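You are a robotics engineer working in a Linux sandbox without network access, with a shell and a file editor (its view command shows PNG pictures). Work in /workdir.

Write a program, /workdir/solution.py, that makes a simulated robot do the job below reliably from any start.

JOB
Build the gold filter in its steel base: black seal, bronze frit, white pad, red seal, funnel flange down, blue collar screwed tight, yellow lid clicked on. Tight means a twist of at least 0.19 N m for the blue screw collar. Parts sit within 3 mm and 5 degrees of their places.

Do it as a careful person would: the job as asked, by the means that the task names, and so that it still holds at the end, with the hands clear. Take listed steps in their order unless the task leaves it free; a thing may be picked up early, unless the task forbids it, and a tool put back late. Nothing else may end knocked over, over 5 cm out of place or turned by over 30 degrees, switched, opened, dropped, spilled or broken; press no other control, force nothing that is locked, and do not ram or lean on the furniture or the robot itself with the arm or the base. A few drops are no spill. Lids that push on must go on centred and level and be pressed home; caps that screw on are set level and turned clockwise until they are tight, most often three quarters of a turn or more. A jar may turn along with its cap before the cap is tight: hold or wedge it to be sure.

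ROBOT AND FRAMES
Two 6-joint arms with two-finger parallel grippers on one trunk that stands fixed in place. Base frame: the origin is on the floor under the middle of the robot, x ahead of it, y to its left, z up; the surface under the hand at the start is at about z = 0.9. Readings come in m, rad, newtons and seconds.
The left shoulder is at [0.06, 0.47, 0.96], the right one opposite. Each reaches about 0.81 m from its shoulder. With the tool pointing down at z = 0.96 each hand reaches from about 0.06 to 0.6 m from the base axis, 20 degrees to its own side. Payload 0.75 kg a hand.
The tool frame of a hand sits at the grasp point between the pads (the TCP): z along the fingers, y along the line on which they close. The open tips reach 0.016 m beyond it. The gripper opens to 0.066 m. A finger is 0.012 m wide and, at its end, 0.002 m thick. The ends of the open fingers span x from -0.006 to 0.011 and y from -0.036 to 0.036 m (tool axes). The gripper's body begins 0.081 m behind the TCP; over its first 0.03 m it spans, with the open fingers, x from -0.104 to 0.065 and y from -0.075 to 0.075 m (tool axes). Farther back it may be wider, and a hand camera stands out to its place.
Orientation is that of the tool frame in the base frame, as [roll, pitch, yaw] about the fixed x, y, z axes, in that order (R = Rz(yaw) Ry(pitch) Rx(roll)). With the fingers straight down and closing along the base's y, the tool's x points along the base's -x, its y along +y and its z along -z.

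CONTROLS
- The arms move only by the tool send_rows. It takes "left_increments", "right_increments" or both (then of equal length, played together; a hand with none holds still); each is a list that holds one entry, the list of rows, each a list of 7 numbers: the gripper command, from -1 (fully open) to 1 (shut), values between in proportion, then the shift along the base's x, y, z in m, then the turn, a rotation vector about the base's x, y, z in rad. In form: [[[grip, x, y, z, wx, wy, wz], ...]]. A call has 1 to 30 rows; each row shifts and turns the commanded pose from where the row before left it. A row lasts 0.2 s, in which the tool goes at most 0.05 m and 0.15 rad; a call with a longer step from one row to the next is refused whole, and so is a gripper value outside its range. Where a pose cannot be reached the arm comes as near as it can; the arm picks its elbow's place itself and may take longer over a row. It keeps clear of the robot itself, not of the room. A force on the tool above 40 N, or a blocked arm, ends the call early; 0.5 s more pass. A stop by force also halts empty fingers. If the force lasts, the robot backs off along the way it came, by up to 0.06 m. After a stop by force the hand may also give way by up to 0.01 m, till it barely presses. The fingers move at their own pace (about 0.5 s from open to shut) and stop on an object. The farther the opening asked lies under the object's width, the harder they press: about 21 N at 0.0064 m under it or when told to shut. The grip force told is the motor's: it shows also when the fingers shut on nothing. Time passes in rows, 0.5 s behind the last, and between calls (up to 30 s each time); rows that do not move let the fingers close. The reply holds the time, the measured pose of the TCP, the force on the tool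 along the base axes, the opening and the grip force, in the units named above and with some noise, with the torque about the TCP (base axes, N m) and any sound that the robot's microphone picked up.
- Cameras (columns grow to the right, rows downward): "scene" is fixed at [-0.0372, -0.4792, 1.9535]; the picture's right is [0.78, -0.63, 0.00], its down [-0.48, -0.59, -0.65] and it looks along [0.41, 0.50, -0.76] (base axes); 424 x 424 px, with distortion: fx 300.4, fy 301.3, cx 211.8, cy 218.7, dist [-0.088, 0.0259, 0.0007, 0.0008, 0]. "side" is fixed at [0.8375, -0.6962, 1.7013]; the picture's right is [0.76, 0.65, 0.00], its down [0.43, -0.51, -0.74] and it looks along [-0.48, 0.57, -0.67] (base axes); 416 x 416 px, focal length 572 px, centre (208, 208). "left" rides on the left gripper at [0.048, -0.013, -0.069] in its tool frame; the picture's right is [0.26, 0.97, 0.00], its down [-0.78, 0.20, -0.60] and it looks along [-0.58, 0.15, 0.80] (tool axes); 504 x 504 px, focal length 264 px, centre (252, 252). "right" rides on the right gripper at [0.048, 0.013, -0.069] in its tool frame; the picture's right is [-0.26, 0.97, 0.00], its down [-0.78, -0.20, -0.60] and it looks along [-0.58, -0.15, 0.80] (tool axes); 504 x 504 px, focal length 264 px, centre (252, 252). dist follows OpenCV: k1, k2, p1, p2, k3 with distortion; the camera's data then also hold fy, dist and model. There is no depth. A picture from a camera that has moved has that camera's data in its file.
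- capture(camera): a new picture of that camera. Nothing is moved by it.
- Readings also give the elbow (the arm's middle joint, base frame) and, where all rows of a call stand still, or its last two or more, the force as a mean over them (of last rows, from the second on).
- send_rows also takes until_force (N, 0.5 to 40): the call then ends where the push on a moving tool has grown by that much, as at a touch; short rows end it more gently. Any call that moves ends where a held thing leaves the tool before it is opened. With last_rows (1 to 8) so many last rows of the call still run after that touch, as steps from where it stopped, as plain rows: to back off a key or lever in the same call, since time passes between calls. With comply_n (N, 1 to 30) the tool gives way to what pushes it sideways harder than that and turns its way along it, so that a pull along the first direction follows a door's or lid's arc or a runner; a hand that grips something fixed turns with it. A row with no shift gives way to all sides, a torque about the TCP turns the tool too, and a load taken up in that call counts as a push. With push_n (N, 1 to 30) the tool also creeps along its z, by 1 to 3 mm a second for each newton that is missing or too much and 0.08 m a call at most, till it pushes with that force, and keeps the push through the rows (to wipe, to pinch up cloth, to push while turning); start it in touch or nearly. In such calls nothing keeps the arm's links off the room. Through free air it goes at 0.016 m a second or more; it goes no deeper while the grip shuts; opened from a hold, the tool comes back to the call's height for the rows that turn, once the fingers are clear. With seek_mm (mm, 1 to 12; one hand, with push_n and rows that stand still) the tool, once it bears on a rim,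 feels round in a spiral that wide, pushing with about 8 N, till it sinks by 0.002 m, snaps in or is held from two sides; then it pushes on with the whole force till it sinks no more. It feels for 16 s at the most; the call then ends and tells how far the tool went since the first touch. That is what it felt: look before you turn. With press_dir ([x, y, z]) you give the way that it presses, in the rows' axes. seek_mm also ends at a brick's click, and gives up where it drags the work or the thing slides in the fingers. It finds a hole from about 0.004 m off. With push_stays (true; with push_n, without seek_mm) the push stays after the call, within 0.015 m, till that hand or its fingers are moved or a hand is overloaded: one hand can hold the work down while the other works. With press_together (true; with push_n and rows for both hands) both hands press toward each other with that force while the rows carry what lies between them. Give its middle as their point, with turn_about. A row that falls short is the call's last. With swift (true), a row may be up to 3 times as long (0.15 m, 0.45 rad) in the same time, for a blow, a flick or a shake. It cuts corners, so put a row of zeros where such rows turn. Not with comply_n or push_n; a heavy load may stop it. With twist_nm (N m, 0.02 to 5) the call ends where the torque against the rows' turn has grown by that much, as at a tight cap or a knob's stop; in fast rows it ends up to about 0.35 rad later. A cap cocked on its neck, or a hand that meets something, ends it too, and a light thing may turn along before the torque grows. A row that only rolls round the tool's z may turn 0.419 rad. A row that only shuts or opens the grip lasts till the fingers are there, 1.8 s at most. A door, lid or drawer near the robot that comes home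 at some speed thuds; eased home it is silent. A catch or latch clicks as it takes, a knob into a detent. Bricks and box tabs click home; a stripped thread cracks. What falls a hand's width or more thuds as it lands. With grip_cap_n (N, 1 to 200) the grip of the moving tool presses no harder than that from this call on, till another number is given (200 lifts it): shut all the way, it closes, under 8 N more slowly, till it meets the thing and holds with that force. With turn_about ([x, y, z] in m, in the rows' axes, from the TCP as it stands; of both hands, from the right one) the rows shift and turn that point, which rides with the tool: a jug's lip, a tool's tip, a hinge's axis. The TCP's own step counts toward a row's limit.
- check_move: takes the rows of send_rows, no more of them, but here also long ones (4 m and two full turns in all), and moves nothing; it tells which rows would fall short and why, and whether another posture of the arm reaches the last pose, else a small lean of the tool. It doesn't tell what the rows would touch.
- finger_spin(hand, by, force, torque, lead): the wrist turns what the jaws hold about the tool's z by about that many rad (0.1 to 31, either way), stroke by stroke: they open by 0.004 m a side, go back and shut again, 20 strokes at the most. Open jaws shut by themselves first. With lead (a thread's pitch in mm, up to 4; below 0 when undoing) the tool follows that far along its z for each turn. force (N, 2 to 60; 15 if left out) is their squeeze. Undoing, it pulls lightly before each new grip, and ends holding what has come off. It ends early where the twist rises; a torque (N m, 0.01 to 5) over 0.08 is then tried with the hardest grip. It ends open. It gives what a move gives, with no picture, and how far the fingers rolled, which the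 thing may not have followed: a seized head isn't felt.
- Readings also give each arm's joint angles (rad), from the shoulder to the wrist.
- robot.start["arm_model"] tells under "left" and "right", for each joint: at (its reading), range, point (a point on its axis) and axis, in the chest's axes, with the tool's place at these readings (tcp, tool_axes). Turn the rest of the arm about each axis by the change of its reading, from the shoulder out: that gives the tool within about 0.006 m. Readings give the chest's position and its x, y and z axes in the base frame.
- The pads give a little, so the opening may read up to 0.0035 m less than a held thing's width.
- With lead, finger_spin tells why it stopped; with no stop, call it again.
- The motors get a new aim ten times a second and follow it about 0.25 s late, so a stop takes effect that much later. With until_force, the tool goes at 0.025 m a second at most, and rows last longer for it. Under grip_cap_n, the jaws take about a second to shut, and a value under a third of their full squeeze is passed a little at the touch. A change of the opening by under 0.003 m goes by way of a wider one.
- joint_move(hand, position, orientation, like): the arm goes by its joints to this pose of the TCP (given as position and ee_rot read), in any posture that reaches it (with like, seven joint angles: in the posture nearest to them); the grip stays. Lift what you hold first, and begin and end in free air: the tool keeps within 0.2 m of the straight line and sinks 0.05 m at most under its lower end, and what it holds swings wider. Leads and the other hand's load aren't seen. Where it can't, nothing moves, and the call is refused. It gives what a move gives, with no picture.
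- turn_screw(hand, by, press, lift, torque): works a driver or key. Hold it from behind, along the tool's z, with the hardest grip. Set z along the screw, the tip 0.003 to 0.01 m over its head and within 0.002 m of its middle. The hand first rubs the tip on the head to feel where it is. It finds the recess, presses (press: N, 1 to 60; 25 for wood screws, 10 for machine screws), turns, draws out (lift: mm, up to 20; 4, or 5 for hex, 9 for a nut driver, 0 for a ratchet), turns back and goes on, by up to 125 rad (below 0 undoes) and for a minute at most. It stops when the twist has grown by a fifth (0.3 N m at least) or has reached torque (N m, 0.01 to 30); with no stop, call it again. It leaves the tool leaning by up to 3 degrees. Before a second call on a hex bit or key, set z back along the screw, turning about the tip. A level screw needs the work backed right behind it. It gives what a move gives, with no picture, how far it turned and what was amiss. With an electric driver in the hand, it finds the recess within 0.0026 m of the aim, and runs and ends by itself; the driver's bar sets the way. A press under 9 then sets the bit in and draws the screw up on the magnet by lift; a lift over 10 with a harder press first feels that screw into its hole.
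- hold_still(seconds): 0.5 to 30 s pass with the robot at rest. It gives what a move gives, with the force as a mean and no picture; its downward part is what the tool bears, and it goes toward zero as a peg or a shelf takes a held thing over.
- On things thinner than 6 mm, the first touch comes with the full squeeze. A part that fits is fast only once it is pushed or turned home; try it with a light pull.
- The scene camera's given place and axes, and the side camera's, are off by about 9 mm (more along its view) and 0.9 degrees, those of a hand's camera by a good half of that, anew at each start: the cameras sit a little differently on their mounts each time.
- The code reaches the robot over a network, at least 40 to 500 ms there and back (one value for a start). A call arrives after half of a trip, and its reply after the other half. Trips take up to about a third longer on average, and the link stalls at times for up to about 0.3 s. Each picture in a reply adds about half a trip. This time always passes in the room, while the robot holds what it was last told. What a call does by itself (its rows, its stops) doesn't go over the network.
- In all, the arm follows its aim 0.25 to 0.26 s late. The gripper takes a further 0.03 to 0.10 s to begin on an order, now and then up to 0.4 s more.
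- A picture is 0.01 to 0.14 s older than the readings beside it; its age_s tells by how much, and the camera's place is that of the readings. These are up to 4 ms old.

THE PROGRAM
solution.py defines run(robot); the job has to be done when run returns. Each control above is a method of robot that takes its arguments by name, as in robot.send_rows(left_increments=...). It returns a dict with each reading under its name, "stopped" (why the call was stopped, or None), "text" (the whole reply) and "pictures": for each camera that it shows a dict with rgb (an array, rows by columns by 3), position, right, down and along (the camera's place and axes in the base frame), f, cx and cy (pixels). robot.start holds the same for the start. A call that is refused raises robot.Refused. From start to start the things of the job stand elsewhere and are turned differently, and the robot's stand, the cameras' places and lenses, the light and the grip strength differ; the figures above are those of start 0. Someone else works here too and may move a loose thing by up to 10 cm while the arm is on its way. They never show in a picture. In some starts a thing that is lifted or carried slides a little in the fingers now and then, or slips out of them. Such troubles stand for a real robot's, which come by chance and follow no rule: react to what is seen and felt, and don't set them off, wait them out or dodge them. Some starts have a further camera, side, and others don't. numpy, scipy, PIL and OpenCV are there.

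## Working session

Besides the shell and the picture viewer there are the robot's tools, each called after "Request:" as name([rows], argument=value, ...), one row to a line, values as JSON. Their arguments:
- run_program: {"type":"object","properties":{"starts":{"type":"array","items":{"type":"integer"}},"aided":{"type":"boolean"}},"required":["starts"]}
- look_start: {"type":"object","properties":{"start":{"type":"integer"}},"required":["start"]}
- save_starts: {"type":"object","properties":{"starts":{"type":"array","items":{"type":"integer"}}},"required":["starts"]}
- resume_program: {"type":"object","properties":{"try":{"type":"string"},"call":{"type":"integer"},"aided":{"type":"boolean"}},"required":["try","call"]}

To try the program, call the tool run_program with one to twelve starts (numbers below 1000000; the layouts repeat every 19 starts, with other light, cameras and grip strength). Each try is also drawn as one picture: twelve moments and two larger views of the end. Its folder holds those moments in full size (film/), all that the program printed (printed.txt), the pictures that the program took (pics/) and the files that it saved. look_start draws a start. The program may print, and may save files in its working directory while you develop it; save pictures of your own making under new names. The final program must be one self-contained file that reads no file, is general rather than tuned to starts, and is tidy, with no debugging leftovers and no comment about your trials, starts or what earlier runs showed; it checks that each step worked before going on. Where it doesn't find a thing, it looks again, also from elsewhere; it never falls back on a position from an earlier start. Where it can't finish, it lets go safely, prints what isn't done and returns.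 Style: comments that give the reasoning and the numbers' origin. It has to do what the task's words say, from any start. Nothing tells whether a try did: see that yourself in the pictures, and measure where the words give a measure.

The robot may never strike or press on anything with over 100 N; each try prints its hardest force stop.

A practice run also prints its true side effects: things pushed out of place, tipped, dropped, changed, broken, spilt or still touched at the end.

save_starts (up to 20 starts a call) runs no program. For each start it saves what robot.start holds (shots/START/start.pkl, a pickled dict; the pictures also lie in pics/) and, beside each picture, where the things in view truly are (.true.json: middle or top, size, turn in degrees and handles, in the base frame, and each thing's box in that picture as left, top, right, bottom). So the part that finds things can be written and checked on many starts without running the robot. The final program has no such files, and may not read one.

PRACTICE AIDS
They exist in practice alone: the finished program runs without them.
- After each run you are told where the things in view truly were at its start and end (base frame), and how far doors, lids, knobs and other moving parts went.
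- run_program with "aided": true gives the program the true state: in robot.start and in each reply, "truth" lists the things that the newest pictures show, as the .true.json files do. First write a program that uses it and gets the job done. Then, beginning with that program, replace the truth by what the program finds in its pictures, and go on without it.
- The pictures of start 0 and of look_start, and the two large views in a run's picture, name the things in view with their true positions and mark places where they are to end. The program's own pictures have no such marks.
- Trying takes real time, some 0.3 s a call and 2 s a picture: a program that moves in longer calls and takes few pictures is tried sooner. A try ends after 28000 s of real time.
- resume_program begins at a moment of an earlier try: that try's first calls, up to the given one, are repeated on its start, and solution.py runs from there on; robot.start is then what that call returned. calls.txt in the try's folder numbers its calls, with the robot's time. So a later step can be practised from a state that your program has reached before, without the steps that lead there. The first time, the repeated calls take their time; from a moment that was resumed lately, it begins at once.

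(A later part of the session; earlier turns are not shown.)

```bash
cd /workdir && cat src/c_vision.py
```

```text
# ---------------------------------------------------------------- pictures

FEATURES = np.array([[1 / 3, 1, 0.5], [1 / 3, -1, 0.5], [1 / 3, 0, -1]], np.float32)
WAYS = 16                        # edge directions told apart in the coarse search


def log_colour(rgb):
    # The 8 keeps the grain of dark pixels from passing for colour.
    return np.log(np.maximum(rgb, 0) + 8) @ FEATURES


class Picture:
    """One picture of a hand camera, with the joints and the opening at which it was taken."""

    def __init__(self, data, joints, opening):
        self.joints, self.opening = joints, opening
        self.f = data["f"]
        self.centre = np.array([data["cx"], data["cy"]]) - 0.5
        self.rgb = cv2.GaussianBlur(data["rgb"].astype(np.float32), (0, 0), 0.7)
        self.size = self.rgb.shape[0]
        self.colour = log_colour(cv2.GaussianBlur(self.rgb, (0, 0), 0.8))
        self.slope = [cv2.Sobel(self.colour, -1, *d) / 8 for d in ((1, 0), (0, 1))]
        steps = self.contrast(self.rgb[:, 2:] - self.rgb[:, :-2]) / 2
        self.grain = max(float(np.median(steps)), 0.3)
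        self.free = np.ones((self.size, self.size), np.uint8)
        self.eye, self.axes = np.zeros(3), np.eye(3)
        self.maps = {}

    @staticmethod
    def contrast(step):
        # Colour counts more than lightness: it has less grain, and shadows do not change it.
        return np.linalg.norm((step @ FEATURES) * np.float32([1, 1.2, 1.5]), axis=-1)

    def project(self, points):
        local = (points - self.eye) @ self.axes
        return local[..., :2] / np.maximum(local[..., 2:], 1e-3) * self.f + self.centre

    def rays(self, pixels):
        xy = (np.asarray(pixels, float) - self.centre) / self.f
        return unit(np.concatenate([xy, np.ones_like(xy[..., :1])], -1) @ self.axes.T)

    def shows(self, pixels):
        """Which pixels lie in the picture and clear of the fingers."""
        inside = (pixels.min(-1) > 3) & (pixels.max(-1) < self.size - 4)
        at = np.clip(pixels, 0, self.size - 1).round().astype(int)
        return inside & (self.free[at[..., 1], at[..., 0]] > 0)

    def colour_at(self, pixels):
        at = np.clip(pixels, 0, self.size - 1).round().astype(int)
        return self.colour[at[..., 1], at[..., 0]]

    def nearest_edges(self, pixels, normals, reach, signs, tint, lenience=0.0):
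        """For each point, how far along its normal the likeliest edge lies, and whether there is one.

        An edge across which the tint changes the wrong way counts by the lenience (0 to 1).
        """
        t = np.arange(-np.ceil(reach) - 1, np.ceil(reach) + 1.1, 0.5)
        across = (pixels[:, None] + normals[:, None] * t[:, None]).astype(np.float32)
        along = (normals[:, None, ::-1] * [-1, 1]).astype(np.float32)
        profile = sum(cv2.remap(self.rgb, across + k * along, None, cv2.INTER_CUBIC,
                                borderMode=cv2.BORDER_REPLICATE) for k in (-1.5, -0.5, 0.5, 1.5)) / 4
        slope = self.contrast(profile[:, 2:] - profile[:, :-2])
        before, here, after = slope[:, :-2], slope[:, 1:-1], slope[:, 2:]
        peak = (here >= before) & (here > after) & (here > 2 * self.grain) & (abs(t[2:-2]) <= reach)
        merit = peak * np.minimum(here, 15) * np.exp(-(t[2:-2] / reach) ** 2)
        if tint is not None:
            tinted = log_colour(profile) @ np.float32(tint)
            merit *= np.where((tinted[:, :-4] - tinted[:, 4:]) * signs[:, None] >= 0, 1, lenience)
        best = (np.arange(len(pixels)), merit.argmax(1))
        bend = np.minimum(before - 2 * here + after, -1e-6)[best]
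        offset = t[2:-2][best[1]] + 0.25 * (before - after)[best] / bend
        found = merit[best] > 0
        return np.where(found, offset, 0), found

    def edge_map(self, way, tint):
        """Between -1 and 1: how much each pixel is an edge facing this way. Clutter averages to 0."""
        key = (way if tint else way % (WAYS // 2), tint)
        if key not in self.maps:
            c, s = np.cos(2 * np.pi * way / WAYS).item(), np.sin(2 * np.pi * way / WAYS).item()
            du, dv = self.slope
            if tint:
                strength = -((du * c + dv * s) @ np.float32(tint)) / 0.12
            else:
                weight = np.float32([1, 4, 4])
                strength = (np.sqrt((du * c + dv * s) ** 2 @ weight) - np.sqrt((dv * c - du * s) ** 2 @ weight)) / 0.035
            self.maps[key] = np.pad(np.clip(strength, -1, 1) * self.free, self.size // 4)
        return self.maps[key]


def covered(points, eye, solids):
    """Which points these hollow cylinders hide from the eye (all in their frame)."""
    margin = -0.3 * MM           # so that a surface does not hide the edges that lie on it
    ray = points - eye
    rise = np.where(abs(ray[:, 2]) < 1e-9, 1e-9, ray[:, 2])
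    closest = -(ray[:, :2] @ eye[:2]) / np.maximum((ray[:, :2] ** 2).sum(1), 1e-12)
    hidden = np.zeros(len(points), bool)

    def radius(t):
        return np.linalg.norm(eye[:2] + ray[:, :2] * t[:, None], axis=1)

    for bore, outer, low, high in solids:
        a, b = (low - margin - eye[2]) / rise, (high + margin - eye[2]) / rise
        enter, leave = np.maximum(np.minimum(a, b), 0), np.minimum(np.maximum(a, b), 1)
        hidden |= ((enter < leave) & (radius(np.clip(closest, enter, leave)) < outer + margin)
                   & (np.maximum(radius(enter), radius(leave)) > (bore - margin if bore else -1)))
    return hidden


class Outline:
    """The edge points of a shape at a pose that the picture should show.

    change holds how far each moves along its normal, in pixels, for a shift of the shape
    and for a tilt about its own x and y. others are the (shape, place, axes) that may hide it.
    """

    def __init__(self, picture, shape, place, axes, others=(), spacing=3.0):
        eye = (picture.eye - place) @ axes
        facing = np.arctan2(eye[1], eye[0])
        per_metre = picture.f / np.linalg.norm(eye) / spacing
        parts = []
        for r, z, half, kind in shape.rings:
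            side = np.arccos(min(r / max(flat(eye), 1e-6), 1))
            first, span = {NEAR: (-side, 2 * side), FAR: (side, 2 * (np.pi - side)), ALL: (0, 2 * np.pi)}[half]
            count = int(min(r * span * per_metre, 10 * span))
            parts.append((facing + first + span * (np.arange(count) + 0.5) / max(count, 1), r, z, 0, kind))
        for r, low, high in shape.walls:
            side = np.arccos(min(r / max(flat(eye), 1e-6), 1))
            count = int(min((high - low) * per_metre * np.sin(side) * flat(eye) / np.linalg.norm(eye), 20))
            for turn in (-side, side):
                parts.append((np.full(count, facing + turn), r, np.linspace(low, high, count), 1, OUTLINE))
        table = np.vstack([np.stack(np.broadcast_arrays(*part, k), 1) for k, part in enumerate(parts)])
        turn, r, z, upright, kind, group = table.T
        outward = np.stack([np.cos(turn), np.sin(turn), 0 * turn], 1)
        local = outward * r[:, None] + UP * z[:, None]
        tangent = np.where(upright[:, None] > 0, UP, np.cross(UP, outward)) @ axes.T
        arms = local @ axes.T
        points = place + arms

        # The plane through the eye and the edge gives the edge's normal in the picture.
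        plane = np.cross(points - picture.eye, tangent)
        plane *= np.where((plane * (outward @ axes.T)).sum(1) < 0, -1, 1)[:, None]
        plane /= np.maximum(np.linalg.norm(plane @ picture.axes[:, :2], axis=1), 1e-12)[:, None]
        depth = (points - picture.eye) @ picture.axes[:, 2]
        shift = plane * (picture.f / np.maximum(depth, 1e-3))[:, None]
        pixels = picture.project(points)

        keep = depth > 0.02
        if shape is not SHAPES["funnel"]:
            keep &= ~covered(local, eye, shape.solids)
        self.whole = int(keep.sum())
        keep &= picture.shows(pixels)
        for other, at, turned in others:
            keep &= ~covered((points - at) @ turned, (picture.eye - at) @ turned, other.solids)
        self.pixels = pixels[keep]
        self.normals = (plane @ picture.axes[:, :2])[keep]
        self.change = np.hstack([shift, np.cross(arms, shift) @ axes[:, :2]])[keep]
        self.signs = kind[keep] * (shape.tint is not None)
        self.groups = group[keep].astype(int)


def search(picture, shape, place, axes, across, along, others=(), in_view=0.0):
    """Slide the outline over the picture (across, in pixels) and along the line of sight (in m).

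    Returns the best mean edge strength and the place that gave it.
    """
    middle = axes[:, 2] * shape.height / 2
    sight = place + middle - picture.eye
    distance = np.linalg.norm(sight)
    step = distance ** 2 / (picture.f * max(shape.radius, shape.height / 2))   # one pixel of size
    steps = int(along / step + 0.5)
    w, pad = int(np.ceil(across)), picture.size // 4
    best = (-1.0, place)
    for k in range(-steps, steps + 1):
        scale = 1 + k * step / distance
        line = Outline(picture, shape, picture.eye + sight * scale - middle, axes, others)
        if len(line.pixels) < max(12, in_view * line.whole):
            continue
        ways = np.round(np.arctan2(line.normals[:, 1], line.normals[:, 0]) / (2 * np.pi) * WAYS).astype(int)
        total = np.zeros((2 * w + 1, 2 * w + 1), np.float32)
        for (u, v), way, sign in zip(line.pixels.round().astype(int) + pad, ways, line.signs):
            way = (way + (WAYS // 2 if sign < 0 else 0)) % WAYS
            total += picture.edge_map(way, shape.tint if sign else None)[v - w:v + w + 1, u - w:u + w + 1]
        v, u = np.unravel_index(total.argmax(), total.shape)
        score = total[v, u] / len(line.pixels)
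        if score > best[0]:
            ray = picture.rays(picture.project(place + middle) + (u - w, v - w))
            best = (float(score), picture.eye + ray * distance * scale - middle)
    return best


def tilted(axes, tilt):
    return axes @ rot([tilt[0], tilt[1], 0])


def robust_step(change, offsets, prior, pull, scale):
    """Least squares with a prior, in which stray edges lose their say (Cauchy weights)."""
    step = np.zeros(change.shape[1])
    for _ in range(4):
        weight = 1 / (1 + ((offsets - change @ step) / scale) ** 2) / max(scale, 0.6) ** 2
        information = change.T @ (change * weight[:, None]) + prior
        step = np.linalg.solve(information, change.T @ (weight * offsets) - prior @ pull)
    return step, information


class Fit:
    """Refines a pose on the picture's edges, from a start near it and under a prior about (place, axes).

    Gives the correction (shift, tilt), its covariance, the share of the outline that is in view,
    and the support: the share of that which lies on an edge.
    """

    def __init__(self, picture, shape, place, axes, covariance, start, others, lenience):
        self.correction, self.covariance = np.array(start, float), covariance
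        self.support = self.in_view = self.surprise = 0.0
        # Blur and shading move each edge as a whole by some 0.3 pixels: that is estimated along.
        edges = len(shape.rings) + 2 * len(shape.walls)
        prior = np.eye(5 + edges) / 0.3 ** 2
        prior[:5, :5] = np.linalg.inv(covariance)
        for reach in (3.5, 3, 2, 2, 1.5):
            self.place, self.axes = place + self.correction[:3], tilted(axes, self.correction[3:])
            line = Outline(picture, shape, self.place, self.axes, others)
            if len(line.pixels) < 12:
                return
            offsets, found = picture.nearest_edges(line.pixels, line.normals, reach, line.signs, shape.tint, lenience)
            change = np.hstack([line.change, np.eye(edges)[line.groups]])
            step, information = robust_step(change[found], offsets[found], prior,
                                            np.r_[self.correction, np.zeros(edges)], reach / 3)
            self.correction += step[:5]
        self.place, self.axes = place + self.correction[:3], tilted(axes, self.correction[3:])
        self.covariance = np.linalg.inv(information)[:5, :5]
        self.in_view = len(found) / line.whole
        self.support = float(np.mean(found & (abs(offsets - line.change @ step[:5]) < 0.9)))
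        self.surprise = float(np.sqrt(self.correction @ prior[:5, :5] @ self.correction))


def face_colour(picture, shape, place, axes, others=()):
    """The median colour of a shape's top side, or None if too little of it is in view."""
    turn = np.linspace(0, 2 * np.pi, 40, endpoint=False)
    points = place + np.stack([np.cos(turn), np.sin(turn), 0 * turn], 1) @ axes.T * shape.face[0] + axes[:, 2] * shape.face[1]
    pixels = picture.project(points)
    keep = picture.shows(pixels)
    for other, at, turned in others:
        keep &= ~covered((points - at) @ turned, (picture.eye - at) @ turned, other.solids)
    return np.median(picture.colour_at(pixels[keep]), 0) if keep.sum() >= 8 else None


def find_bench(picture):
    """The bench's colour and the area that it spans: the convex hull of the large beige patches."""
    colours = picture.colour[::4, ::4][picture.free[::4, ::4] > 0]
    colours = colours[colours[:, 0] > np.percentile(colours[:, 0], 35)]
    colours = colours[colours[:, 2] < np.median(colours[:, 2]) + 0.45]           # not the lid or the frit
    bench = np.median(colours[colours[:, 2] > np.percentile(colours[:, 2], 90) - 0.08], 0)
    beige = np.all(abs(picture.colour - bench) < (0.45, 0.06, 0.08), -1) * picture.free
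    beige = cv2.morphologyEx(beige, cv2.MORPH_OPEN, np.ones((9, 9), np.uint8))
    _, labels, stats, _ = cv2.connectedComponentsWithStats(beige)
    large = np.flatnonzero(stats[1:, cv2.CC_STAT_AREA] > 1500) + 1
    area = np.zeros_like(beige)
    if len(large):
        cv2.fillConvexPoly(area, cv2.convexHull(cv2.findNonZero(np.isin(labels, large).astype(np.uint8))), 1)
    return bench, area


def in_range(colour, shape):
    return np.all((colour > shape.colour[:, 0]) & (colour < shape.colour[:, 1]), -1)


def candidates(picture, shape, level):
    """Places on the bench, at about this level, where a shape's outline and colour show: best first."""
    bench, area = find_bench(picture)
    coloured = in_range(picture.colour - bench, shape) * picture.free * area
    tile = 36
    found = []
    for v in range(tile // 2, picture.size, tile):
        for u in range(tile // 2, picture.size, tile):
            ray = picture.rays((u, v))
            if ray[2] > -0.4:
                continue
            distance = (level + shape.height / 2 - picture.eye[2]) / ray[2]
            size = shape.radius * picture.f / distance
            w = int(size) + tile // 2
            if coloured[max(v - w, 0):v + w, max(u - w, 0):u + w].sum() < 0.4 * size ** 2:
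                continue
            # An arm that has seen nothing yet may misjudge the distance by a tenth.
            score, place = search(picture, shape, picture.eye + ray * distance - UP * shape.height / 2, np.eye(3),
                                  tile // 2 + 1, 0.1 * distance, in_view=0.5)
            if score > 0.6 * shape.likeness:
                score, place = search(picture, shape, place, np.eye(3), 3, 0.04 * distance, in_view=0.7)
                colour = face_colour(picture, shape, place, np.eye(3))
                foot = np.clip(picture.project(place), 0, picture.size - 1).astype(int)
                if score > shape.likeness and colour is not None and in_range(colour - bench, shape) and area[foot[1], foot[0]]:
                    found.append((score, place))
    return [place for _, place in sorted(found, key=lambda item: -item[0])]


# ---------------------------------------------------------------- the fingers in the picture

def finger_points(corners, side, opening):
    """Points of one finger (mm; y counts from its inner face) in the tool frame."""
    points = np.array(corners, float) * MM
    points[:, 1] = side * (points[:, 1] + opening / 2)
    return points


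# Corners of a finger in the tool frame, fitted to its edges at six openings.
TIP_NEAR, TIP_OUTER, TIP_FAR = (8.4, 0, 16), (8.4, 1.7, 16), (-1.4, 0, 15.7)
ROOT_FAR, ROOT_OUTER = (-14.25, 3.55, -20), (15.5, 17.75, -20)
FINGER_HULL = [TIP_NEAR, TIP_OUTER, TIP_FAR, (-1.4, 2, 16), ROOT_OUTER, (17, 0, -20),
               (-30, 6, -62), (-30, 38, -62), (26, 40, -55), (26, 0, -55)]


def mask_fingers(picture, mount):
    """Marks the pixels that the fingers may cover."""
    picture.eye, picture.axes = mount
    for side in (1, -1):
        hull = cv2.convexHull(picture.project(finger_points(FINGER_HULL, side, picture.opening)).round().astype(np.int32))
        cv2.fillConvexPoly(picture.free, hull, 0)
    picture.free = cv2.erode(picture.free, np.ones((7, 7), np.uint8))


def fit_mount(pictures, eye, axes):
    """The camera's true place and axes in the tool frame, from the edges of the open fingers in its pictures."""
    picture = pictures[0]
    points, lines = [], []
    for side in (1, -1):
        inside = finger_points([(2, 6, -10)], side, picture.opening)[0]
        for a, b, count in ((TIP_NEAR, TIP_FAR, 8), (TIP_FAR, ROOT_FAR, 24), (TIP_OUTER, ROOT_OUTER, 24)):
            a, b = finger_points([a, b], side, picture.opening)
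            points += list(np.linspace(a, b, count + 2)[1:-1])
            lines += [(b - a) * np.sign(np.cross(a - eye, b - a) @ (a - inside))] * count
    points = np.array(points)

    def edges(moved):
        picture.eye, picture.axes = eye + moved[:3], rot(moved[3:]) @ axes
        rays = points - picture.eye
        plane = np.cross(rays, lines)
        plane /= np.linalg.norm(plane @ picture.axes[:, :2], axis=1)[:, None]
        shift = plane * (picture.f / (rays @ picture.axes[:, 2]))[:, None]
        return picture.project(points), plane @ picture.axes[:, :2], -np.hstack([shift, np.cross(rays, shift)])

    # Try every offset up to 18 mm for the one that has dark fingers inside the edges and light outside.
    normals = edges(np.zeros(6))[1]
    grid = np.mgrid[-18:18.1:1.5, -18:18.1:1.5, -18:18.1:1.5].reshape(3, -1).T * MM
    pixels = picture.project(points - grid[:, None])
    score = sum(np.clip(p.colour_at(pixels + 4 * normals)[..., 0] - p.colour_at(pixels - 4 * normals)[..., 0], -1, 1).sum(1)
                for p in pictures)
    moved = np.r_[grid[score.argmax()], 0, 0, 0]
    prior = np.diag(np.repeat([1 / (5 * MM), 1 / (0.35 * DEG)], 3) ** 2)    # the mount's scatter
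    for reach in (7, 6, 4, 3, 2, 2, 1.5):
        pixels, normals, change = edges(moved)
        offsets, found = map(np.concatenate, zip(*(
            p.nearest_edges(pixels, normals, reach, np.ones(len(pixels)), (-1, 0, 0)) for p in pictures)))
        moved += robust_step(np.tile(change, (len(pictures), 1))[found], offsets[found], prior, moved, reach / 3)[0]
    return eye + moved[:3], rot(moved[3:]) @ axes
```

```bash
cd /workdir && cat src/d_arm.py src/e_world.py
```

```text
# ---------------------------------------------------------------- the arms

JOINTS = [0, 1, 3, 4, 5, 6]      # the readings list seven angles; the third is a placeholder
ELBOW, ROLL = 2, 5
# Friction lets a joint rest this far (rad) behind its command; measured by reversing each joint.
PLAY = np.array([1.5, 11, 6, 1.5, 1.5, 2]) * 1e-3
FULL_OPENING = 0.066
OPEN, SHUT = -1.0, 1.0


def grip_for(opening):
    return float(np.clip(1 - 2 * opening / FULL_OPENING, OPEN, SHUT))


def camera_axes(data):
    return Rotation.from_matrix(np.column_stack([data["right"], data["down"], data["along"]])).as_matrix()


class Arm:
    """One arm. Poses are true ones as far as they are known: of the readings plus their estimated errors."""

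    def __init__(self, robot, side):
        self.robot, self.side = robot, side
        start = robot.start
        model = start["arm_model"][side]
        chest, turned = np.array(start["chest position"]), np.array(start["chest axes"]).T
        self.at = np.array(model["at"])[JOINTS]
        self.axis = unit(np.array(model["axis"])[JOINTS] @ turned.T)
        self.point = np.array(model["point"])[JOINTS] @ turned.T + chest
        self.tcp = turned @ model["tcp"] + chest
        self.tool = Rotation.from_matrix(turned @ np.array(model["tool_axes"]).T).as_matrix()
        self.limits = np.array(model["range"])[JOINTS]
        self.shoulder = self.point[1]
        self.wrist = (self.point[4] - self.tcp) @ self.tool
        self.span = np.linalg.norm(self.point[ELBOW] - self.shoulder) + np.linalg.norm(self.point[4] - self.point[ELBOW])
        self.offset = np.zeros(6)        # the readings' lasting error
        self.flex = np.zeros(6)          # and the part of it that changes with the posture
        self.grip = OPEN
        self.width = None                # of the part in the fingers
        self.heard = []
        self.read(start)
        self.command = self.last_seen_from = self.joints
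        self.mount = self.given_mount = self.mount_in(start["pictures"][side])

    def read(self, reply):
        self.reply = reply
        self.joints = np.array(reply[self.side + "_joint angles"])[JOINTS]
        self.match(np.array(reply[self.side + "_position"]),
                   Rotation.from_euler("xyz", reply[self.side + "_ee_rot"]).as_matrix())
        self.opening = reply[self.side + "_gripper_width"]
        self.heard += [line for line in reply["text"].splitlines() if line.startswith("heard")]

    def match(self, place, axes):
        """Brings the angles in line with a pose of the tool, which is told with more digits than they are."""
        at, turned, spins, pivots = self.forward(self.joints)
        lever = 0.1                      # a radian counts as much as this many metres
        J = np.hstack([np.cross(spins, at - pivots), lever * spins]).T
        miss = np.r_[place - at, lever * rotvec(axes @ turned.T)]
        self.joints = self.joints + np.linalg.solve(J.T @ J + 0.02 ** 2 * np.eye(6), J.T @ miss)

    def mount_in(self, data):
        """The camera's place and axes in the tool frame, going by a picture's data and the present readings."""
        place, axes = self.forward(self.joints)[:2]
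        return (data["position"] - place) @ axes, axes.T @ camera_axes(data)

    def forward(self, joints):
        """Place and axes of the tool at these angles, with each joint's axis and a point on it."""
        R, t = np.eye(3), np.zeros(3)
        axes, points = [], []
        for axis, point, turn in zip(self.axis, self.point, joints - self.at):
            axes.append(R @ axis)
            points.append(R @ point + t)
            step = rot(axis * turn)
            t = t + R @ (point - step @ point)
            R = R @ step
        return R @ self.tcp + t, R @ self.tool, np.array(axes), np.array(points)

    def true(self, joints=None):
        return self.forward((self.joints if joints is None else joints) + self.offset + self.flex)

    def pose(self, point=(0, 0, 0)):
        """Where a point of the tool frame is now, and the tool's axes."""
        place, axes = self.true()[:2]
        return place + axes @ point, axes

    def solve(self, place, axes, point=(0, 0, 0), near=None):
        """The readings at which a point of the tool frame has this pose; None if it is out of reach."""
        if np.linalg.norm(place + axes @ (self.wrist - point) - self.shoulder) > self.span - 1 * MM:
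            return None
        joints = (self.joints if near is None else near).copy()
        for _ in range(50):
            at, turned, spins, pivots = self.true(joints)
            at = at + turned @ point
            miss = np.r_[place - at, rotvec(axes @ turned.T)]
            if abs(miss).max() < 1e-5:
                inside = (joints > self.limits[:, 0] + 0.05) & (joints < self.limits[:, 1] - 0.05)
                return joints if inside.all() else None
            J = np.hstack([np.cross(spins, at - pivots), spins]).T
            step = np.linalg.solve(J.T @ J + 1e-6 * np.eye(6), J.T @ miss)
            joints += step * min(1, 0.3 / abs(step).max())
            joints[ELBOW] = max(joints[ELBOW], 0.05)
        return None

    def heading(self, place):
        return float(np.arctan2(*(place - self.shoulder)[1::-1]))

    def posture(self, place, axes):
        """Angles to start solving from: the arm turned to the place, elbow up, wrist down."""
        heading = self.heading(place)
        facing = np.arctan2(axes[1, 1], axes[0, 1]) - np.pi / 2
        return np.array([heading, 0.5, 1.0, 0, 1.2, (heading - facing + np.pi) % (2 * np.pi) - np.pi])

    def rows(self, commands):
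        """The rows that lead through these commanded angles."""
        poses = [self.forward(command)[:2] for command in commands]
        return [[self.grip, *(b[0] - a[0]), *rotvec(b[1] @ a[1].T)] for a, b in zip(poses, poses[1:])]

    def send(self, rows, **options):
        """Plays these rows. Returns whether they ran to their end; a stop that was not asked for is a setback."""
        self.read(self.robot.send_rows(**{self.side + "_increments": [np.array(rows, float).tolist()]}, **options))
        stopped = self.reply["stopped"]
        if stopped:
            self.command = self.joints
        if self.width is not None and not self.holds(self.width):
            self.width = None
            raise Setback("it slipped out of the fingers")
        if stopped and not options:
            raise Setback(stopped)
        return not stopped

    def holds(self, width):
        # The pads give by up to 3.5 mm.
        return -5 * MM < self.opening - width < 2.5 * MM

    def follow(self, path, **options):
        """Goes through these joint readings, a row each. Returns whether it got to their end.

        A joint that turns back stands still until its command has crossed its play, which would
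        bend the path by up to 15 mm. So the play is taken up first, and wherever a joint turns back.
        """
        for first in range(0, len(path), 26):
            before = self.joints
            lag = np.clip((self.command - before) / PLAY, -1, 1)
            commands = [before + lag * PLAY]
            last = before if first == 0 else path[first - 1]
            for k, joints in enumerate(path[first:first + 26]):
                lag = np.where(abs(joints - last) > 3e-4, np.sign(joints - last), lag)
                if k == 0:
                    commands.append(before + lag * PLAY)
                commands.append(joints + lag * PLAY)
                last = joints
            self.command = commands[-1]
            if abs(last - before).max() < 0.03 and not options:
                # The controller overlooks very small steps; a brief roll of the wrist makes it solve anew.
                commands += [self.command + np.eye(6)[ROLL] * turn for turn in (0.04, -0.04, 0)]
            if not self.send(self.rows(commands), **options):
                return False
        return True

    def line(self, place, axes, point=(0, 0, 0), pace=0.03, start=None):
        """Joint readings along the straight way to a pose, with at most the pace (m) to a row."""
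        joints = self.joints if start is None else start
        here, turned = self.true(joints)[:2]
        here = here + turned @ point
        turn = rotvec(axes @ turned.T)
        count = int(max(np.linalg.norm(place - here) / pace, np.linalg.norm(turn) / min(0.11, 8 * pace))) + 1
        path = []
        for share in np.arange(1, count + 1) / count:
            joints = self.solve(here + share * (place - here), rot(share * turn) @ turned, point, joints)
            if joints is None:
                raise Trouble(f"the {self.side} arm does not reach {np.round(place, 3)}")
            path.append(joints)
        return path

    def go(self, place, axes, point=(0, 0, 0), pace=0.03, **options):
        return self.follow(self.line(place, axes, point, pace), **options)

    def shift(self, by, pace=0.02, **options):
        place, axes = self.pose()
        return self.go(place + by, axes, pace=pace, **options)

    def settle(self, place, axes, point, sideways, upright):
        """Corrects by the readings till the point is within these distances of the place.

        The big joints move in jerks of a millimetre or two at the hand, the wrist's in a third of that.
        So once the height is right, the wrist alone mends the rest, for a fraction of a degree of tilt.
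        """
        for _ in range(6):
            at, turned, spins, pivots = self.true()
            at = at + turned @ point
            miss = place - at
            if abs(miss[2]) > upright or flat(miss) > 3.5 * MM or np.linalg.norm(rotvec(axes @ turned.T)) > 2 * DEG:
                self.go(place, axes, point, pace=0.01)
            elif flat(miss) > sideways:
                J = np.cross(spins, at - pivots).T[:2]
                ease = np.array([0.02, 0, 0, 1, 1, 0])
                self.follow([self.joints + 0.8 * ease * (J.T @ np.linalg.solve(J * ease @ J.T, miss[:2]))])
            else:
                return

    def press(self, force, rows=8, **options):
        """Lets the tool sink until it presses down with this force."""
        self.send([[self.grip, 0, 0, 0, 0, 0, 0]] * rows, push_n=force, press_dir=[0, 0, -1], **options)

    def set_grip(self, grip, **options):
        self.grip, self.width = grip, None
        self.send([[grip, 0, 0, 0, 0, 0, 0]], **options)

    def capture(self, at_rest=False):
        """A picture. The joints creep on after a move, so their readings are renewed from the camera's place."""
        if at_rest:
            self.read(self.robot.hold_still(seconds=1.5))
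        data = self.robot.capture(camera=self.side)["pictures"][self.side]
        if at_rest:
            self.given_mount = self.mount_in(data)
        axes = camera_axes(data) @ self.given_mount[1].T
        self.match(data["position"] - axes @ self.given_mount[0], axes)
        return Picture(data, self.joints, self.opening)


# ---------------------------------------------------------------- what is where

OFFSET_SPREAD = 2.0 * DEG        # per joint: the hand is "2 to 6 degrees" from its reading
FLEX_SPREAD = 0.45 * DEG         # per joint: what is left when lasting offsets are fitted over many postures
TICK_SPREAD = 0.0005             # rad: the encoders count in steps of 0.0015
FIT_FLOOR = np.diag(np.repeat([0.15 * MM, 0.15 * DEG], [3, 2]) ** 2)     # no single fit is trusted more


class Thing:
    """A part: the middle of its underside and its axes, in the frame of its holder (a hand, the base, or none)."""

    def __init__(self, name, index):
        self.name, self.shape, self.index = name, SHAPES[name], index
        self.place, self.axes = np.zeros(3), np.eye(3)
        self.holder, self.known = None, False

    def pose(self, point=(0, 0, 0)):
        """Where a point of the part is in the robot's base frame, and the part's axes."""
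        place = self.place + self.axes @ point
        if self.holder is None:
            return place, self.axes
        at, turned = self.holder.pose(place)
        return at, turned @ self.axes


class World:
    """A Kalman filter over both arms' joint errors and each part's place and tilt."""

    def __init__(self, arms):
        self.arms = arms
        self.offsets = {arm: 12 * k + np.arange(6) for k, arm in enumerate(arms)}
        self.things = {name: Thing(name, 12 * len(arms) + 5 * k + np.arange(5)) for k, name in enumerate(SHAPES)}
        spread = np.tile(np.repeat([OFFSET_SPREAD, FLEX_SPREAD], 6), len(arms))
        self.P = np.diag(np.r_[spread, np.zeros(5 * len(SHAPES))] ** 2)

    def put(self, thing, place, axes, sideways, upright, tilt, holder=None):
        """Starts a part's estimate afresh at this pose (base frame), with these doubts."""
        if holder is not None:
            at, turned = holder.pose()
            place, axes = (place - at) @ turned, turned.T @ axes
        thing.place, thing.axes, thing.holder, thing.known = np.array(place), np.array(axes), holder, True
        self.P[thing.index, :] = self.P[:, thing.index] = 0
        self.doubt(thing, sideways, upright, tilt)

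    def doubt(self, thing, sideways, upright, tilt):
        self.P[thing.index, thing.index] += np.array([sideways, sideways, upright, tilt, tilt]) ** 2

    def prepare(self, arm, picture):
        """Lets the flex drift with the move since the arm's last picture, and places the camera."""
        moved = np.linalg.norm(picture.joints - arm.last_seen_from)
        arm.last_seen_from = picture.joints
        kept = np.exp(-(moved / 0.8) ** 2)
        flex = self.offsets[arm] + 6
        arm.flex = arm.flex * kept
        self.P[flex, :] *= kept
        self.P[:, flex] *= kept
        self.P[flex, flex] += (1 - kept ** 2) * FLEX_SPREAD ** 2 + TICK_SPREAD ** 2
        mask_fingers(picture, arm.mount)
        self.aim(arm, picture)

    @staticmethod
    def aim(arm, picture):
        place, axes = arm.true(picture.joints)[:2]
        picture.eye, picture.axes = place + axes @ arm.mount[0], axes @ arm.mount[1]

    def others(self, thing):
        place = thing.pose()[0]
        near = [(other.shape, *other.pose()) for other in self.things.values() if other.known and other is not thing]
        return [item for item in near if flat(item[1] - place) < 0.15]

    def sensitivity(self, arm, picture, thing):
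        """How the part's pose, as this camera sees it, changes with the filter's state."""
        place, axes = thing.pose()

        def turning(spins, pivots):
            return np.hstack([np.cross(spins, place - pivots), spins @ axes[:, :2]]).T

        H = np.zeros((5, len(self.P)))
        H[:, thing.index] = np.eye(5)
        holder = thing.holder
        if holder is not None:
            H[:3, thing.index[:3]] = holder.pose()[1]
        if isinstance(holder, Thing):
            H[:3, holder.index[:3]] = np.eye(3)
            H[:, holder.index[3:]] = turning(holder.axes.T[:2], holder.place)
        if holder is not arm:
            H[:, self.offsets[arm]] = H[:, self.offsets[arm] + 6] = -turning(*arm.true(picture.joints)[2:])
        return H

    def measure(self, arm, picture, thing, tilts=((0, 0),), hint=None):
        """The best fit of a part near its expected pose, or near a hinted place. The filter is left as it is."""
        place, axes = thing.pose()
        H = self.sensitivity(arm, picture, thing)
        S = H @ self.P @ H.T + FIT_FLOOR
        sight = place - picture.eye
        distance = np.linalg.norm(sight)
        sideways = np.eye(3) - np.outer(sight, sight) / distance ** 2
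        across = 3 * np.sqrt(np.linalg.eigvalsh(sideways @ S[:3, :3] @ sideways)[-1]) * picture.f / distance
        along = 3 * np.sqrt(sight @ S[:3, :3] @ sight) / distance
        others = self.others(thing) if hint is None else ()
        # Only the bench is a known background; a part in the hand or on the base may lie against anything.
        lenience = 0 if thing.holder is None else 0.5
        fits = []
        for tilt in tilts:
            best = hint if hint is not None else search(picture, thing.shape, place, tilted(axes, tilt),
                                                        np.clip(across, 3, 45), min(along, 0.12 * distance), others)[1]
            start = np.r_[best - place, tilt + S[3:, :3] @ np.linalg.solve(S[:3, :3], best - place)]
            fits.append(Fit(picture, thing.shape, place, axes, S, start, others, lenience))
        fit = max(fits, key=lambda f: f.support - 0.01 * f.surprise)
        fit.sensitivity, fit.expected = H, S
        return fit

    def accept(self, arm, picture, fit):
        gain = self.P @ fit.sensitivity.T @ np.linalg.inv(fit.expected)
        self.P -= gain @ (fit.expected - fit.covariance) @ gain.T
        self.P = (self.P + self.P.T) / 2
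        step = gain @ fit.correction
        for each, index in self.offsets.items():
            each.offset, each.flex = each.offset + step[index], each.flex + step[index + 6]
        for thing in self.things.values():
            thing.place, thing.axes = thing.place + step[thing.index[:3]], tilted(thing.axes, step[thing.index[3:]])
        self.aim(arm, picture)

    def track(self, arm, picture, thing, in_view=0.35, **options):
        """Looks for a part where it is expected, and learns from it if it is there."""
        fit = self.measure(arm, picture, thing, **options)
        seen = fit.in_view > in_view and fit.support > thing.shape.support and fit.surprise < 6
        if seen:
            self.accept(arm, picture, fit)
        return seen

    def discover(self, arm, picture, thing, level, level_doubt=0.5 * MM):
        """Looks for a part all over the picture, standing at this level."""
        # The base's well or the collar's hole can pass for a part that has no colour of its own.
        taken = [other for other in self.things.values() if other.known and other is not thing
                 and other.holder is None and thing.name not in COLOURFUL]
        for place in candidates(picture, thing.shape, level)[:4]:
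            ray = place - picture.eye
            standing = picture.eye + ray * (level - picture.eye[2]) / ray[2]
            if any(flat(standing - other.place) < 0.8 * (thing.shape.radius + other.shape.radius) for other in taken):
                continue
            was_known = thing.known
            if not was_known:
                self.put(thing, standing, np.eye(3), 0.01, level_doubt, 0.2 * DEG)
            if self.track(arm, picture, thing, 0.7, hint=place):
                return True
            thing.known = was_known
        return False
```

```bash
cd /workdir && cat src/f_job.py
```

```text
# ---------------------------------------------------------------- finding, picking and carrying

RIM, WELL_FLOOR = 60 * MM, 44 * MM           # heights on the base
SEARCH_ORDER = COLOURFUL + ("black seal", "base", "white pad", "funnel")     # the surest first
TRAVEL = BENCH + 0.19            # the tool crosses the bench at this height: 6 cm over the finished filter

# For each part: the height at which it is gripped, its width there, the point of the tool that goes there,
# and the squeeze (N). The discs are taken by the very tips, which cannot follow them into the well.
GRIPS = {name: (SHAPES[name].height / 2, 37 * MM, np.array([4.5, 0, 13]) * MM, 8) for name in DISCS}
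GRIPS["funnel"] = (42 * MM, 40 * MM, np.array([3.5, 0, 10]) * MM, 15)
GRIPS["collar"] = (10 * MM, 57 * MM, np.array([3.5, 0, 11]) * MM, 15)
GRIPS["lid"] = (7 * MM, 47 * MM, np.array([3.5, 0, 12]) * MM, 15)

# Points on the open fingers, the gripper's body (from the task's description) and the wrist, to keep clear of things.
HAND = np.vstack([finger_points(np.linspace(a, b, 5), side, FULL_OPENING)
                  for side in (1, -1) for a, b in ((TIP_OUTER, (26, 40, -55)), (TIP_FAR, (-30, 38, -62)))]
                 + [[(x, y, z) for x in np.linspace(-0.104, 0.065, 7) for y in np.linspace(-0.075, 0.075, 7)]
                    for z in (-0.081, -0.111)]
                 + [[(x, y, z) for x in (-0.045, 0, 0.045) for y in (-0.04, 0, 0.04)] for z in (-0.15, -0.19)])


class Handler:
    """Finding, picking and carrying."""

    def __init__(self, robot):
        self.robot = robot
        self.right, self.left = Arm(robot, "right"), Arm(robot, "left")
        self.arms = [self.right, self.left]
        self.world = World(self.arms)
        self.things = self.world.things
        self.base = self.things["base"]
        self.arm = None                  # the one at work
        self.picture = None              # its latest

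    # -- looking

    def look(self, *things, **options):
        """Takes a picture and tracks these parts in it. Returns which of them were seen."""
        self.picture = self.arm.capture()
        self.world.prepare(self.arm, self.picture)
        return [self.track(thing, **options) for thing in things]

    def track(self, thing, **options):
        return self.world.track(self.arm, self.picture, thing, **options)

    @staticmethod
    def level(thing):
        return BENCH + (PEDESTAL if thing.name in DISCS else 0)

    def take_stock(self, picture):
        """Tracks or discovers every loose part in a view from above."""
        self.picture = picture
        self.world.prepare(self.arm, picture)
        for name in SEARCH_ORDER:
            thing = self.things[name]
            if thing.holder is None and not (thing.known and self.track(thing, in_view=0.7)):
                self.world.discover(self.arm, picture, thing, self.level(thing))

    def view_from(self, y, tilt):
        self.call(self.left if y > 0 else self.right)
        self.rise()
        self.arm.go(np.array([0.33, y, BENCH + 0.21]), tool_axes(0, tilt * DEG))

    def survey(self):
        for y in (-0.16, 0.1):
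            self.view_from(y, 10)
            arm = self.arm
            picture = arm.capture(at_rest=True)
            first = Picture(self.robot.start["pictures"][arm.side], arm.last_seen_from, picture.opening)
            arm.mount = fit_mount([picture, first], *arm.given_mount)
            self.take_stock(first)
            self.take_stock(picture)
        self.sweep(list(self.things.values()))

    def sweep(self, wanted):
        """Looks over the bench from one place after another until these parts are found."""
        for y, tilt in ((0.02, 20), (0.2, 15), (-0.07, 20), (-0.26, 15), (-0.18, 28), (-0.34, 0), (-0.1, -5),
                        (0.1, -5), (0.12, 28), (0.26, 5)):
            if all(thing.known for thing in wanted):
                return
            self.view_from(y, tilt)
            self.take_stock(self.arm.capture())
        missing = [thing.name for thing in wanted if not thing.known]
        if missing:
            raise Trouble("not found: " + ", ".join(missing))

    def find_again(self, thing):
        """A part is not where it was: look round from above that place, then over the whole bench."""
        thing.known, thing.holder = False, None
        self.rise()
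        self.look()
        if not self.world.discover(self.arm, self.picture, thing, self.level(thing) - 4 * MM, 8 * MM):
            self.sweep([thing])

    # -- getting about

    def park(self):
        place = np.array([0.24, 0.38 if self.arm is self.left else -0.38, BENCH + 0.24])
        self.rise()
        self.arm.go(place, tool_axes(self.arm.heading(place), 0), pace=0.04)

    def call(self, arm):
        """One arm works at a time; the other waits at its side."""
        if self.arm is not arm:
            self.arm = self.left if arm is self.right else self.right
            self.park()
            self.arm = arm

    def raised(self, place, axes, height):
        """The tool's place at this height over another, drawn in towards the shoulder as far as its reach demands."""
        inward = unit((self.arm.shoulder - place) * (1, 1, 0))
        for back in np.arange(0, 0.2, 0.01):
            above = np.r_[place[:2], max(height, place[2])] + inward * back
            joints = self.arm.solve(above, axes, near=self.arm.posture(above, axes))
            if joints is not None and joints[ELBOW] > 0.5:
                return above
        raise Trouble(f"the {self.arm.side} arm cannot get above {np.round(place, 3)}")

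    def rise(self):
        place, axes = self.arm.pose()
        if place[2] < TRAVEL - 0.02:
            self.through([(self.raised(place, axes, height), axes) for height in (min(place[2] + 0.04, TRAVEL), TRAVEL)])

    def through(self, stops):
        path = []
        for stop in stops:
            path += self.arm.line(*stop, start=path[-1] if path else None)
        self.arm.follow(path)

    def travel(self, place, axes, height):
        """Over everything to the given height above a pose of the tool."""
        goal = self.raised(place, axes, height)
        here, turned = self.arm.pose()
        stops = [(goal, axes)]
        if flat(goal - here) > 0.04:
            stops = [(self.raised(here, turned, TRAVEL), turned), (self.raised(place, axes, TRAVEL), axes)] + stops
        self.through(stops)

    # -- planning a grip

    def assembly(self):
        return [thing for thing in self.things.values() if self.base in (thing, thing.holder)]

    def clearance(self, place, axes, but):
        """How far the hand stays from the other parts at this pose."""
        points = place + HAND @ axes.T
        least = 1.0
        for thing in self.things.values():
            if thing.known and thing not in but:
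                at = thing.pose()[0]
                # The base's spout stands out to 72 mm, in a direction that is not tracked.
                for radius, top in ([(0.072, 0.018), (0.05, 0.028), (0.024, RIM)] if thing is self.base
                                    else [(thing.shape.radius, thing.shape.height)]):
                    beside, over = np.linalg.norm((points - at)[:, :2], axis=1) - radius, points[:, 2] - at[2] - top
                    least = min(least, np.maximum(beside, over).min())
        return least

    def strain(self, arm, places, axes, point, but):
        """What speaks against bringing a point of the tool to these places, which lie over one another."""
        postures = [arm.solve(place, axes, point, arm.posture(place, axes)) for place in places]
        bend = min(0 if joints is None else joints[ELBOW] for joints in postures)
        # An elbow bent by 0.55 rad has 2 cm of reach in hand; under 0.85 rad, fine moves grow coarse.
        if bend < 0.55:
            return np.inf
        return 1.5 * max(0, 0.85 - bend) + 100 * max(0, 0.015 - self.clearance(places[0] - axes @ point, axes, but))

    def best_heading(self, arm, places, tilt, point, but):
        """(cost, heading) for bringing a point of the tool to these places."""
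        best = (np.inf, None)
        for swerve in np.array([0, 15, -15, 30, -30, 50, -50, 75, -75]) * DEG:
            if abs(swerve) / 4 < best[0]:
                heading = arm.heading(places[0]) + swerve
                cost = abs(swerve) / 4 + self.strain(arm, places, tool_axes(heading, tilt), point, but)
                if cost < best[0]:
                    best = (cost, heading)
        return best

    def heading_at_base(self, arm, thing, tilt, heights):
        height, _, point, _ = GRIPS[thing.name]
        places = [self.base.pose((0, 0, z + height))[0] for z in heights]
        return self.best_heading(arm, places, tilt, point, self.assembly() + [thing])

    def plan(self, thing, heights):
        """Arm, tilt and heading to pick a part with, so that its underside can then be at these heights over the base.

        The part has to stay level, so the tilt that the farther of the two places needs holds for both.
        """
        height, _, point, _ = GRIPS[thing.name]
        source = thing.pose((0, 0, height))[0]
        best = (np.inf, None)
        for arm in self.arms:
            for tilt in np.arange(0, 53, 4) * DEG:
                cost = tilt + 2 * tilt ** 2 + (arm is not self.arm) * 0.05
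                if cost < best[0]:
                    cost += self.heading_at_base(arm, thing, tilt, heights)[0]
                if cost < best[0]:
                    extra, heading = self.best_heading(arm, [source, source + UP * 0.03], tilt, point, [thing])
                    if cost + extra < best[0]:
                        best = (cost + extra, (arm, tilt, heading))
        if best[1] is None:
            raise Trouble(f"neither arm reaches both the {thing.name} and the base")
        return best[1]

    # -- picking

    def pick(self, thing, heights):
        """Takes a part up. Returns the hand's tilt."""
        height, width, point, squeeze = GRIPS[thing.name]
        arm, tilt, heading = self.plan(thing, heights)
        axes = tool_axes(heading, tilt)
        top = UP * (thing.shape.height - height)

        def target():
            if not self.look(thing)[0]:
                raise Setback("it is not where it was")
            return thing.pose((0, 0, height))[0]

        self.call(arm)
        arm.grip = OPEN
        place = thing.pose((0, 0, height))[0]
        self.travel(place - axes @ point, axes, place[2] + 0.08)
        self.world.doubt(thing, 1 * MM, 0.3 * MM, 0.2 * DEG)
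        arm.go(target() + top + UP * 0.02, axes, point, pace=0.02)
        place = target()
        arm.settle(place + top + UP * 0.012, axes, point, 1.5 * MM, 5 * MM)
        arm.go(place, axes, point, pace=0.008)
        for _ in range(4):
            place = target()
            miss = place - arm.pose(point)[0]
            if flat(miss) < 1.2 * MM and abs(miss[2]) < (1.0 if thing.name in DISCS else 2.0) * MM:
                break
            arm.settle(place, axes, point, 1.0 * MM, 0.9 * MM)
        arm.set_grip(SHUT, grip_cap_n=squeeze)
        if not arm.holds(width):
            raise Setback("the fingers missed it")
        arm.width = width
        # The fingers draw the part into their middle.
        at, turned = arm.pose()
        drawn = turned[:, 1] * ((place - at) @ turned[:, 1])
        self.world.put(thing, thing.place - drawn, thing.axes, 1 * MM, 1 * MM, 3 * DEG, arm)
        arm.shift(UP * 0.025, pace=0.008)
        self.look()
        self.check_hold(thing)
        return tilt

    def check_hold(self, thing):
        """Finds the part in the fingers, in the latest picture. It may have slid or pivoted between the pads."""
        self.world.doubt(thing, 0.15 * MM, 0.15 * MM, 0.4 * DEG)
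        fit = self.world.measure(self.arm, self.picture, thing)
        if fit.support > 0.7 and fit.surprise < 4:
            self.world.accept(self.arm, self.picture, fit)
            return
        self.world.doubt(thing, 3 * MM, 3 * MM, 10 * DEG)
        pivot = thing.axes[1, :2]
        if not self.track(thing, tilts=[pivot * turn * DEG for turn in (0, 8, -8, 16, -16)]):
            raise Setback("it is not seen in the fingers")
```

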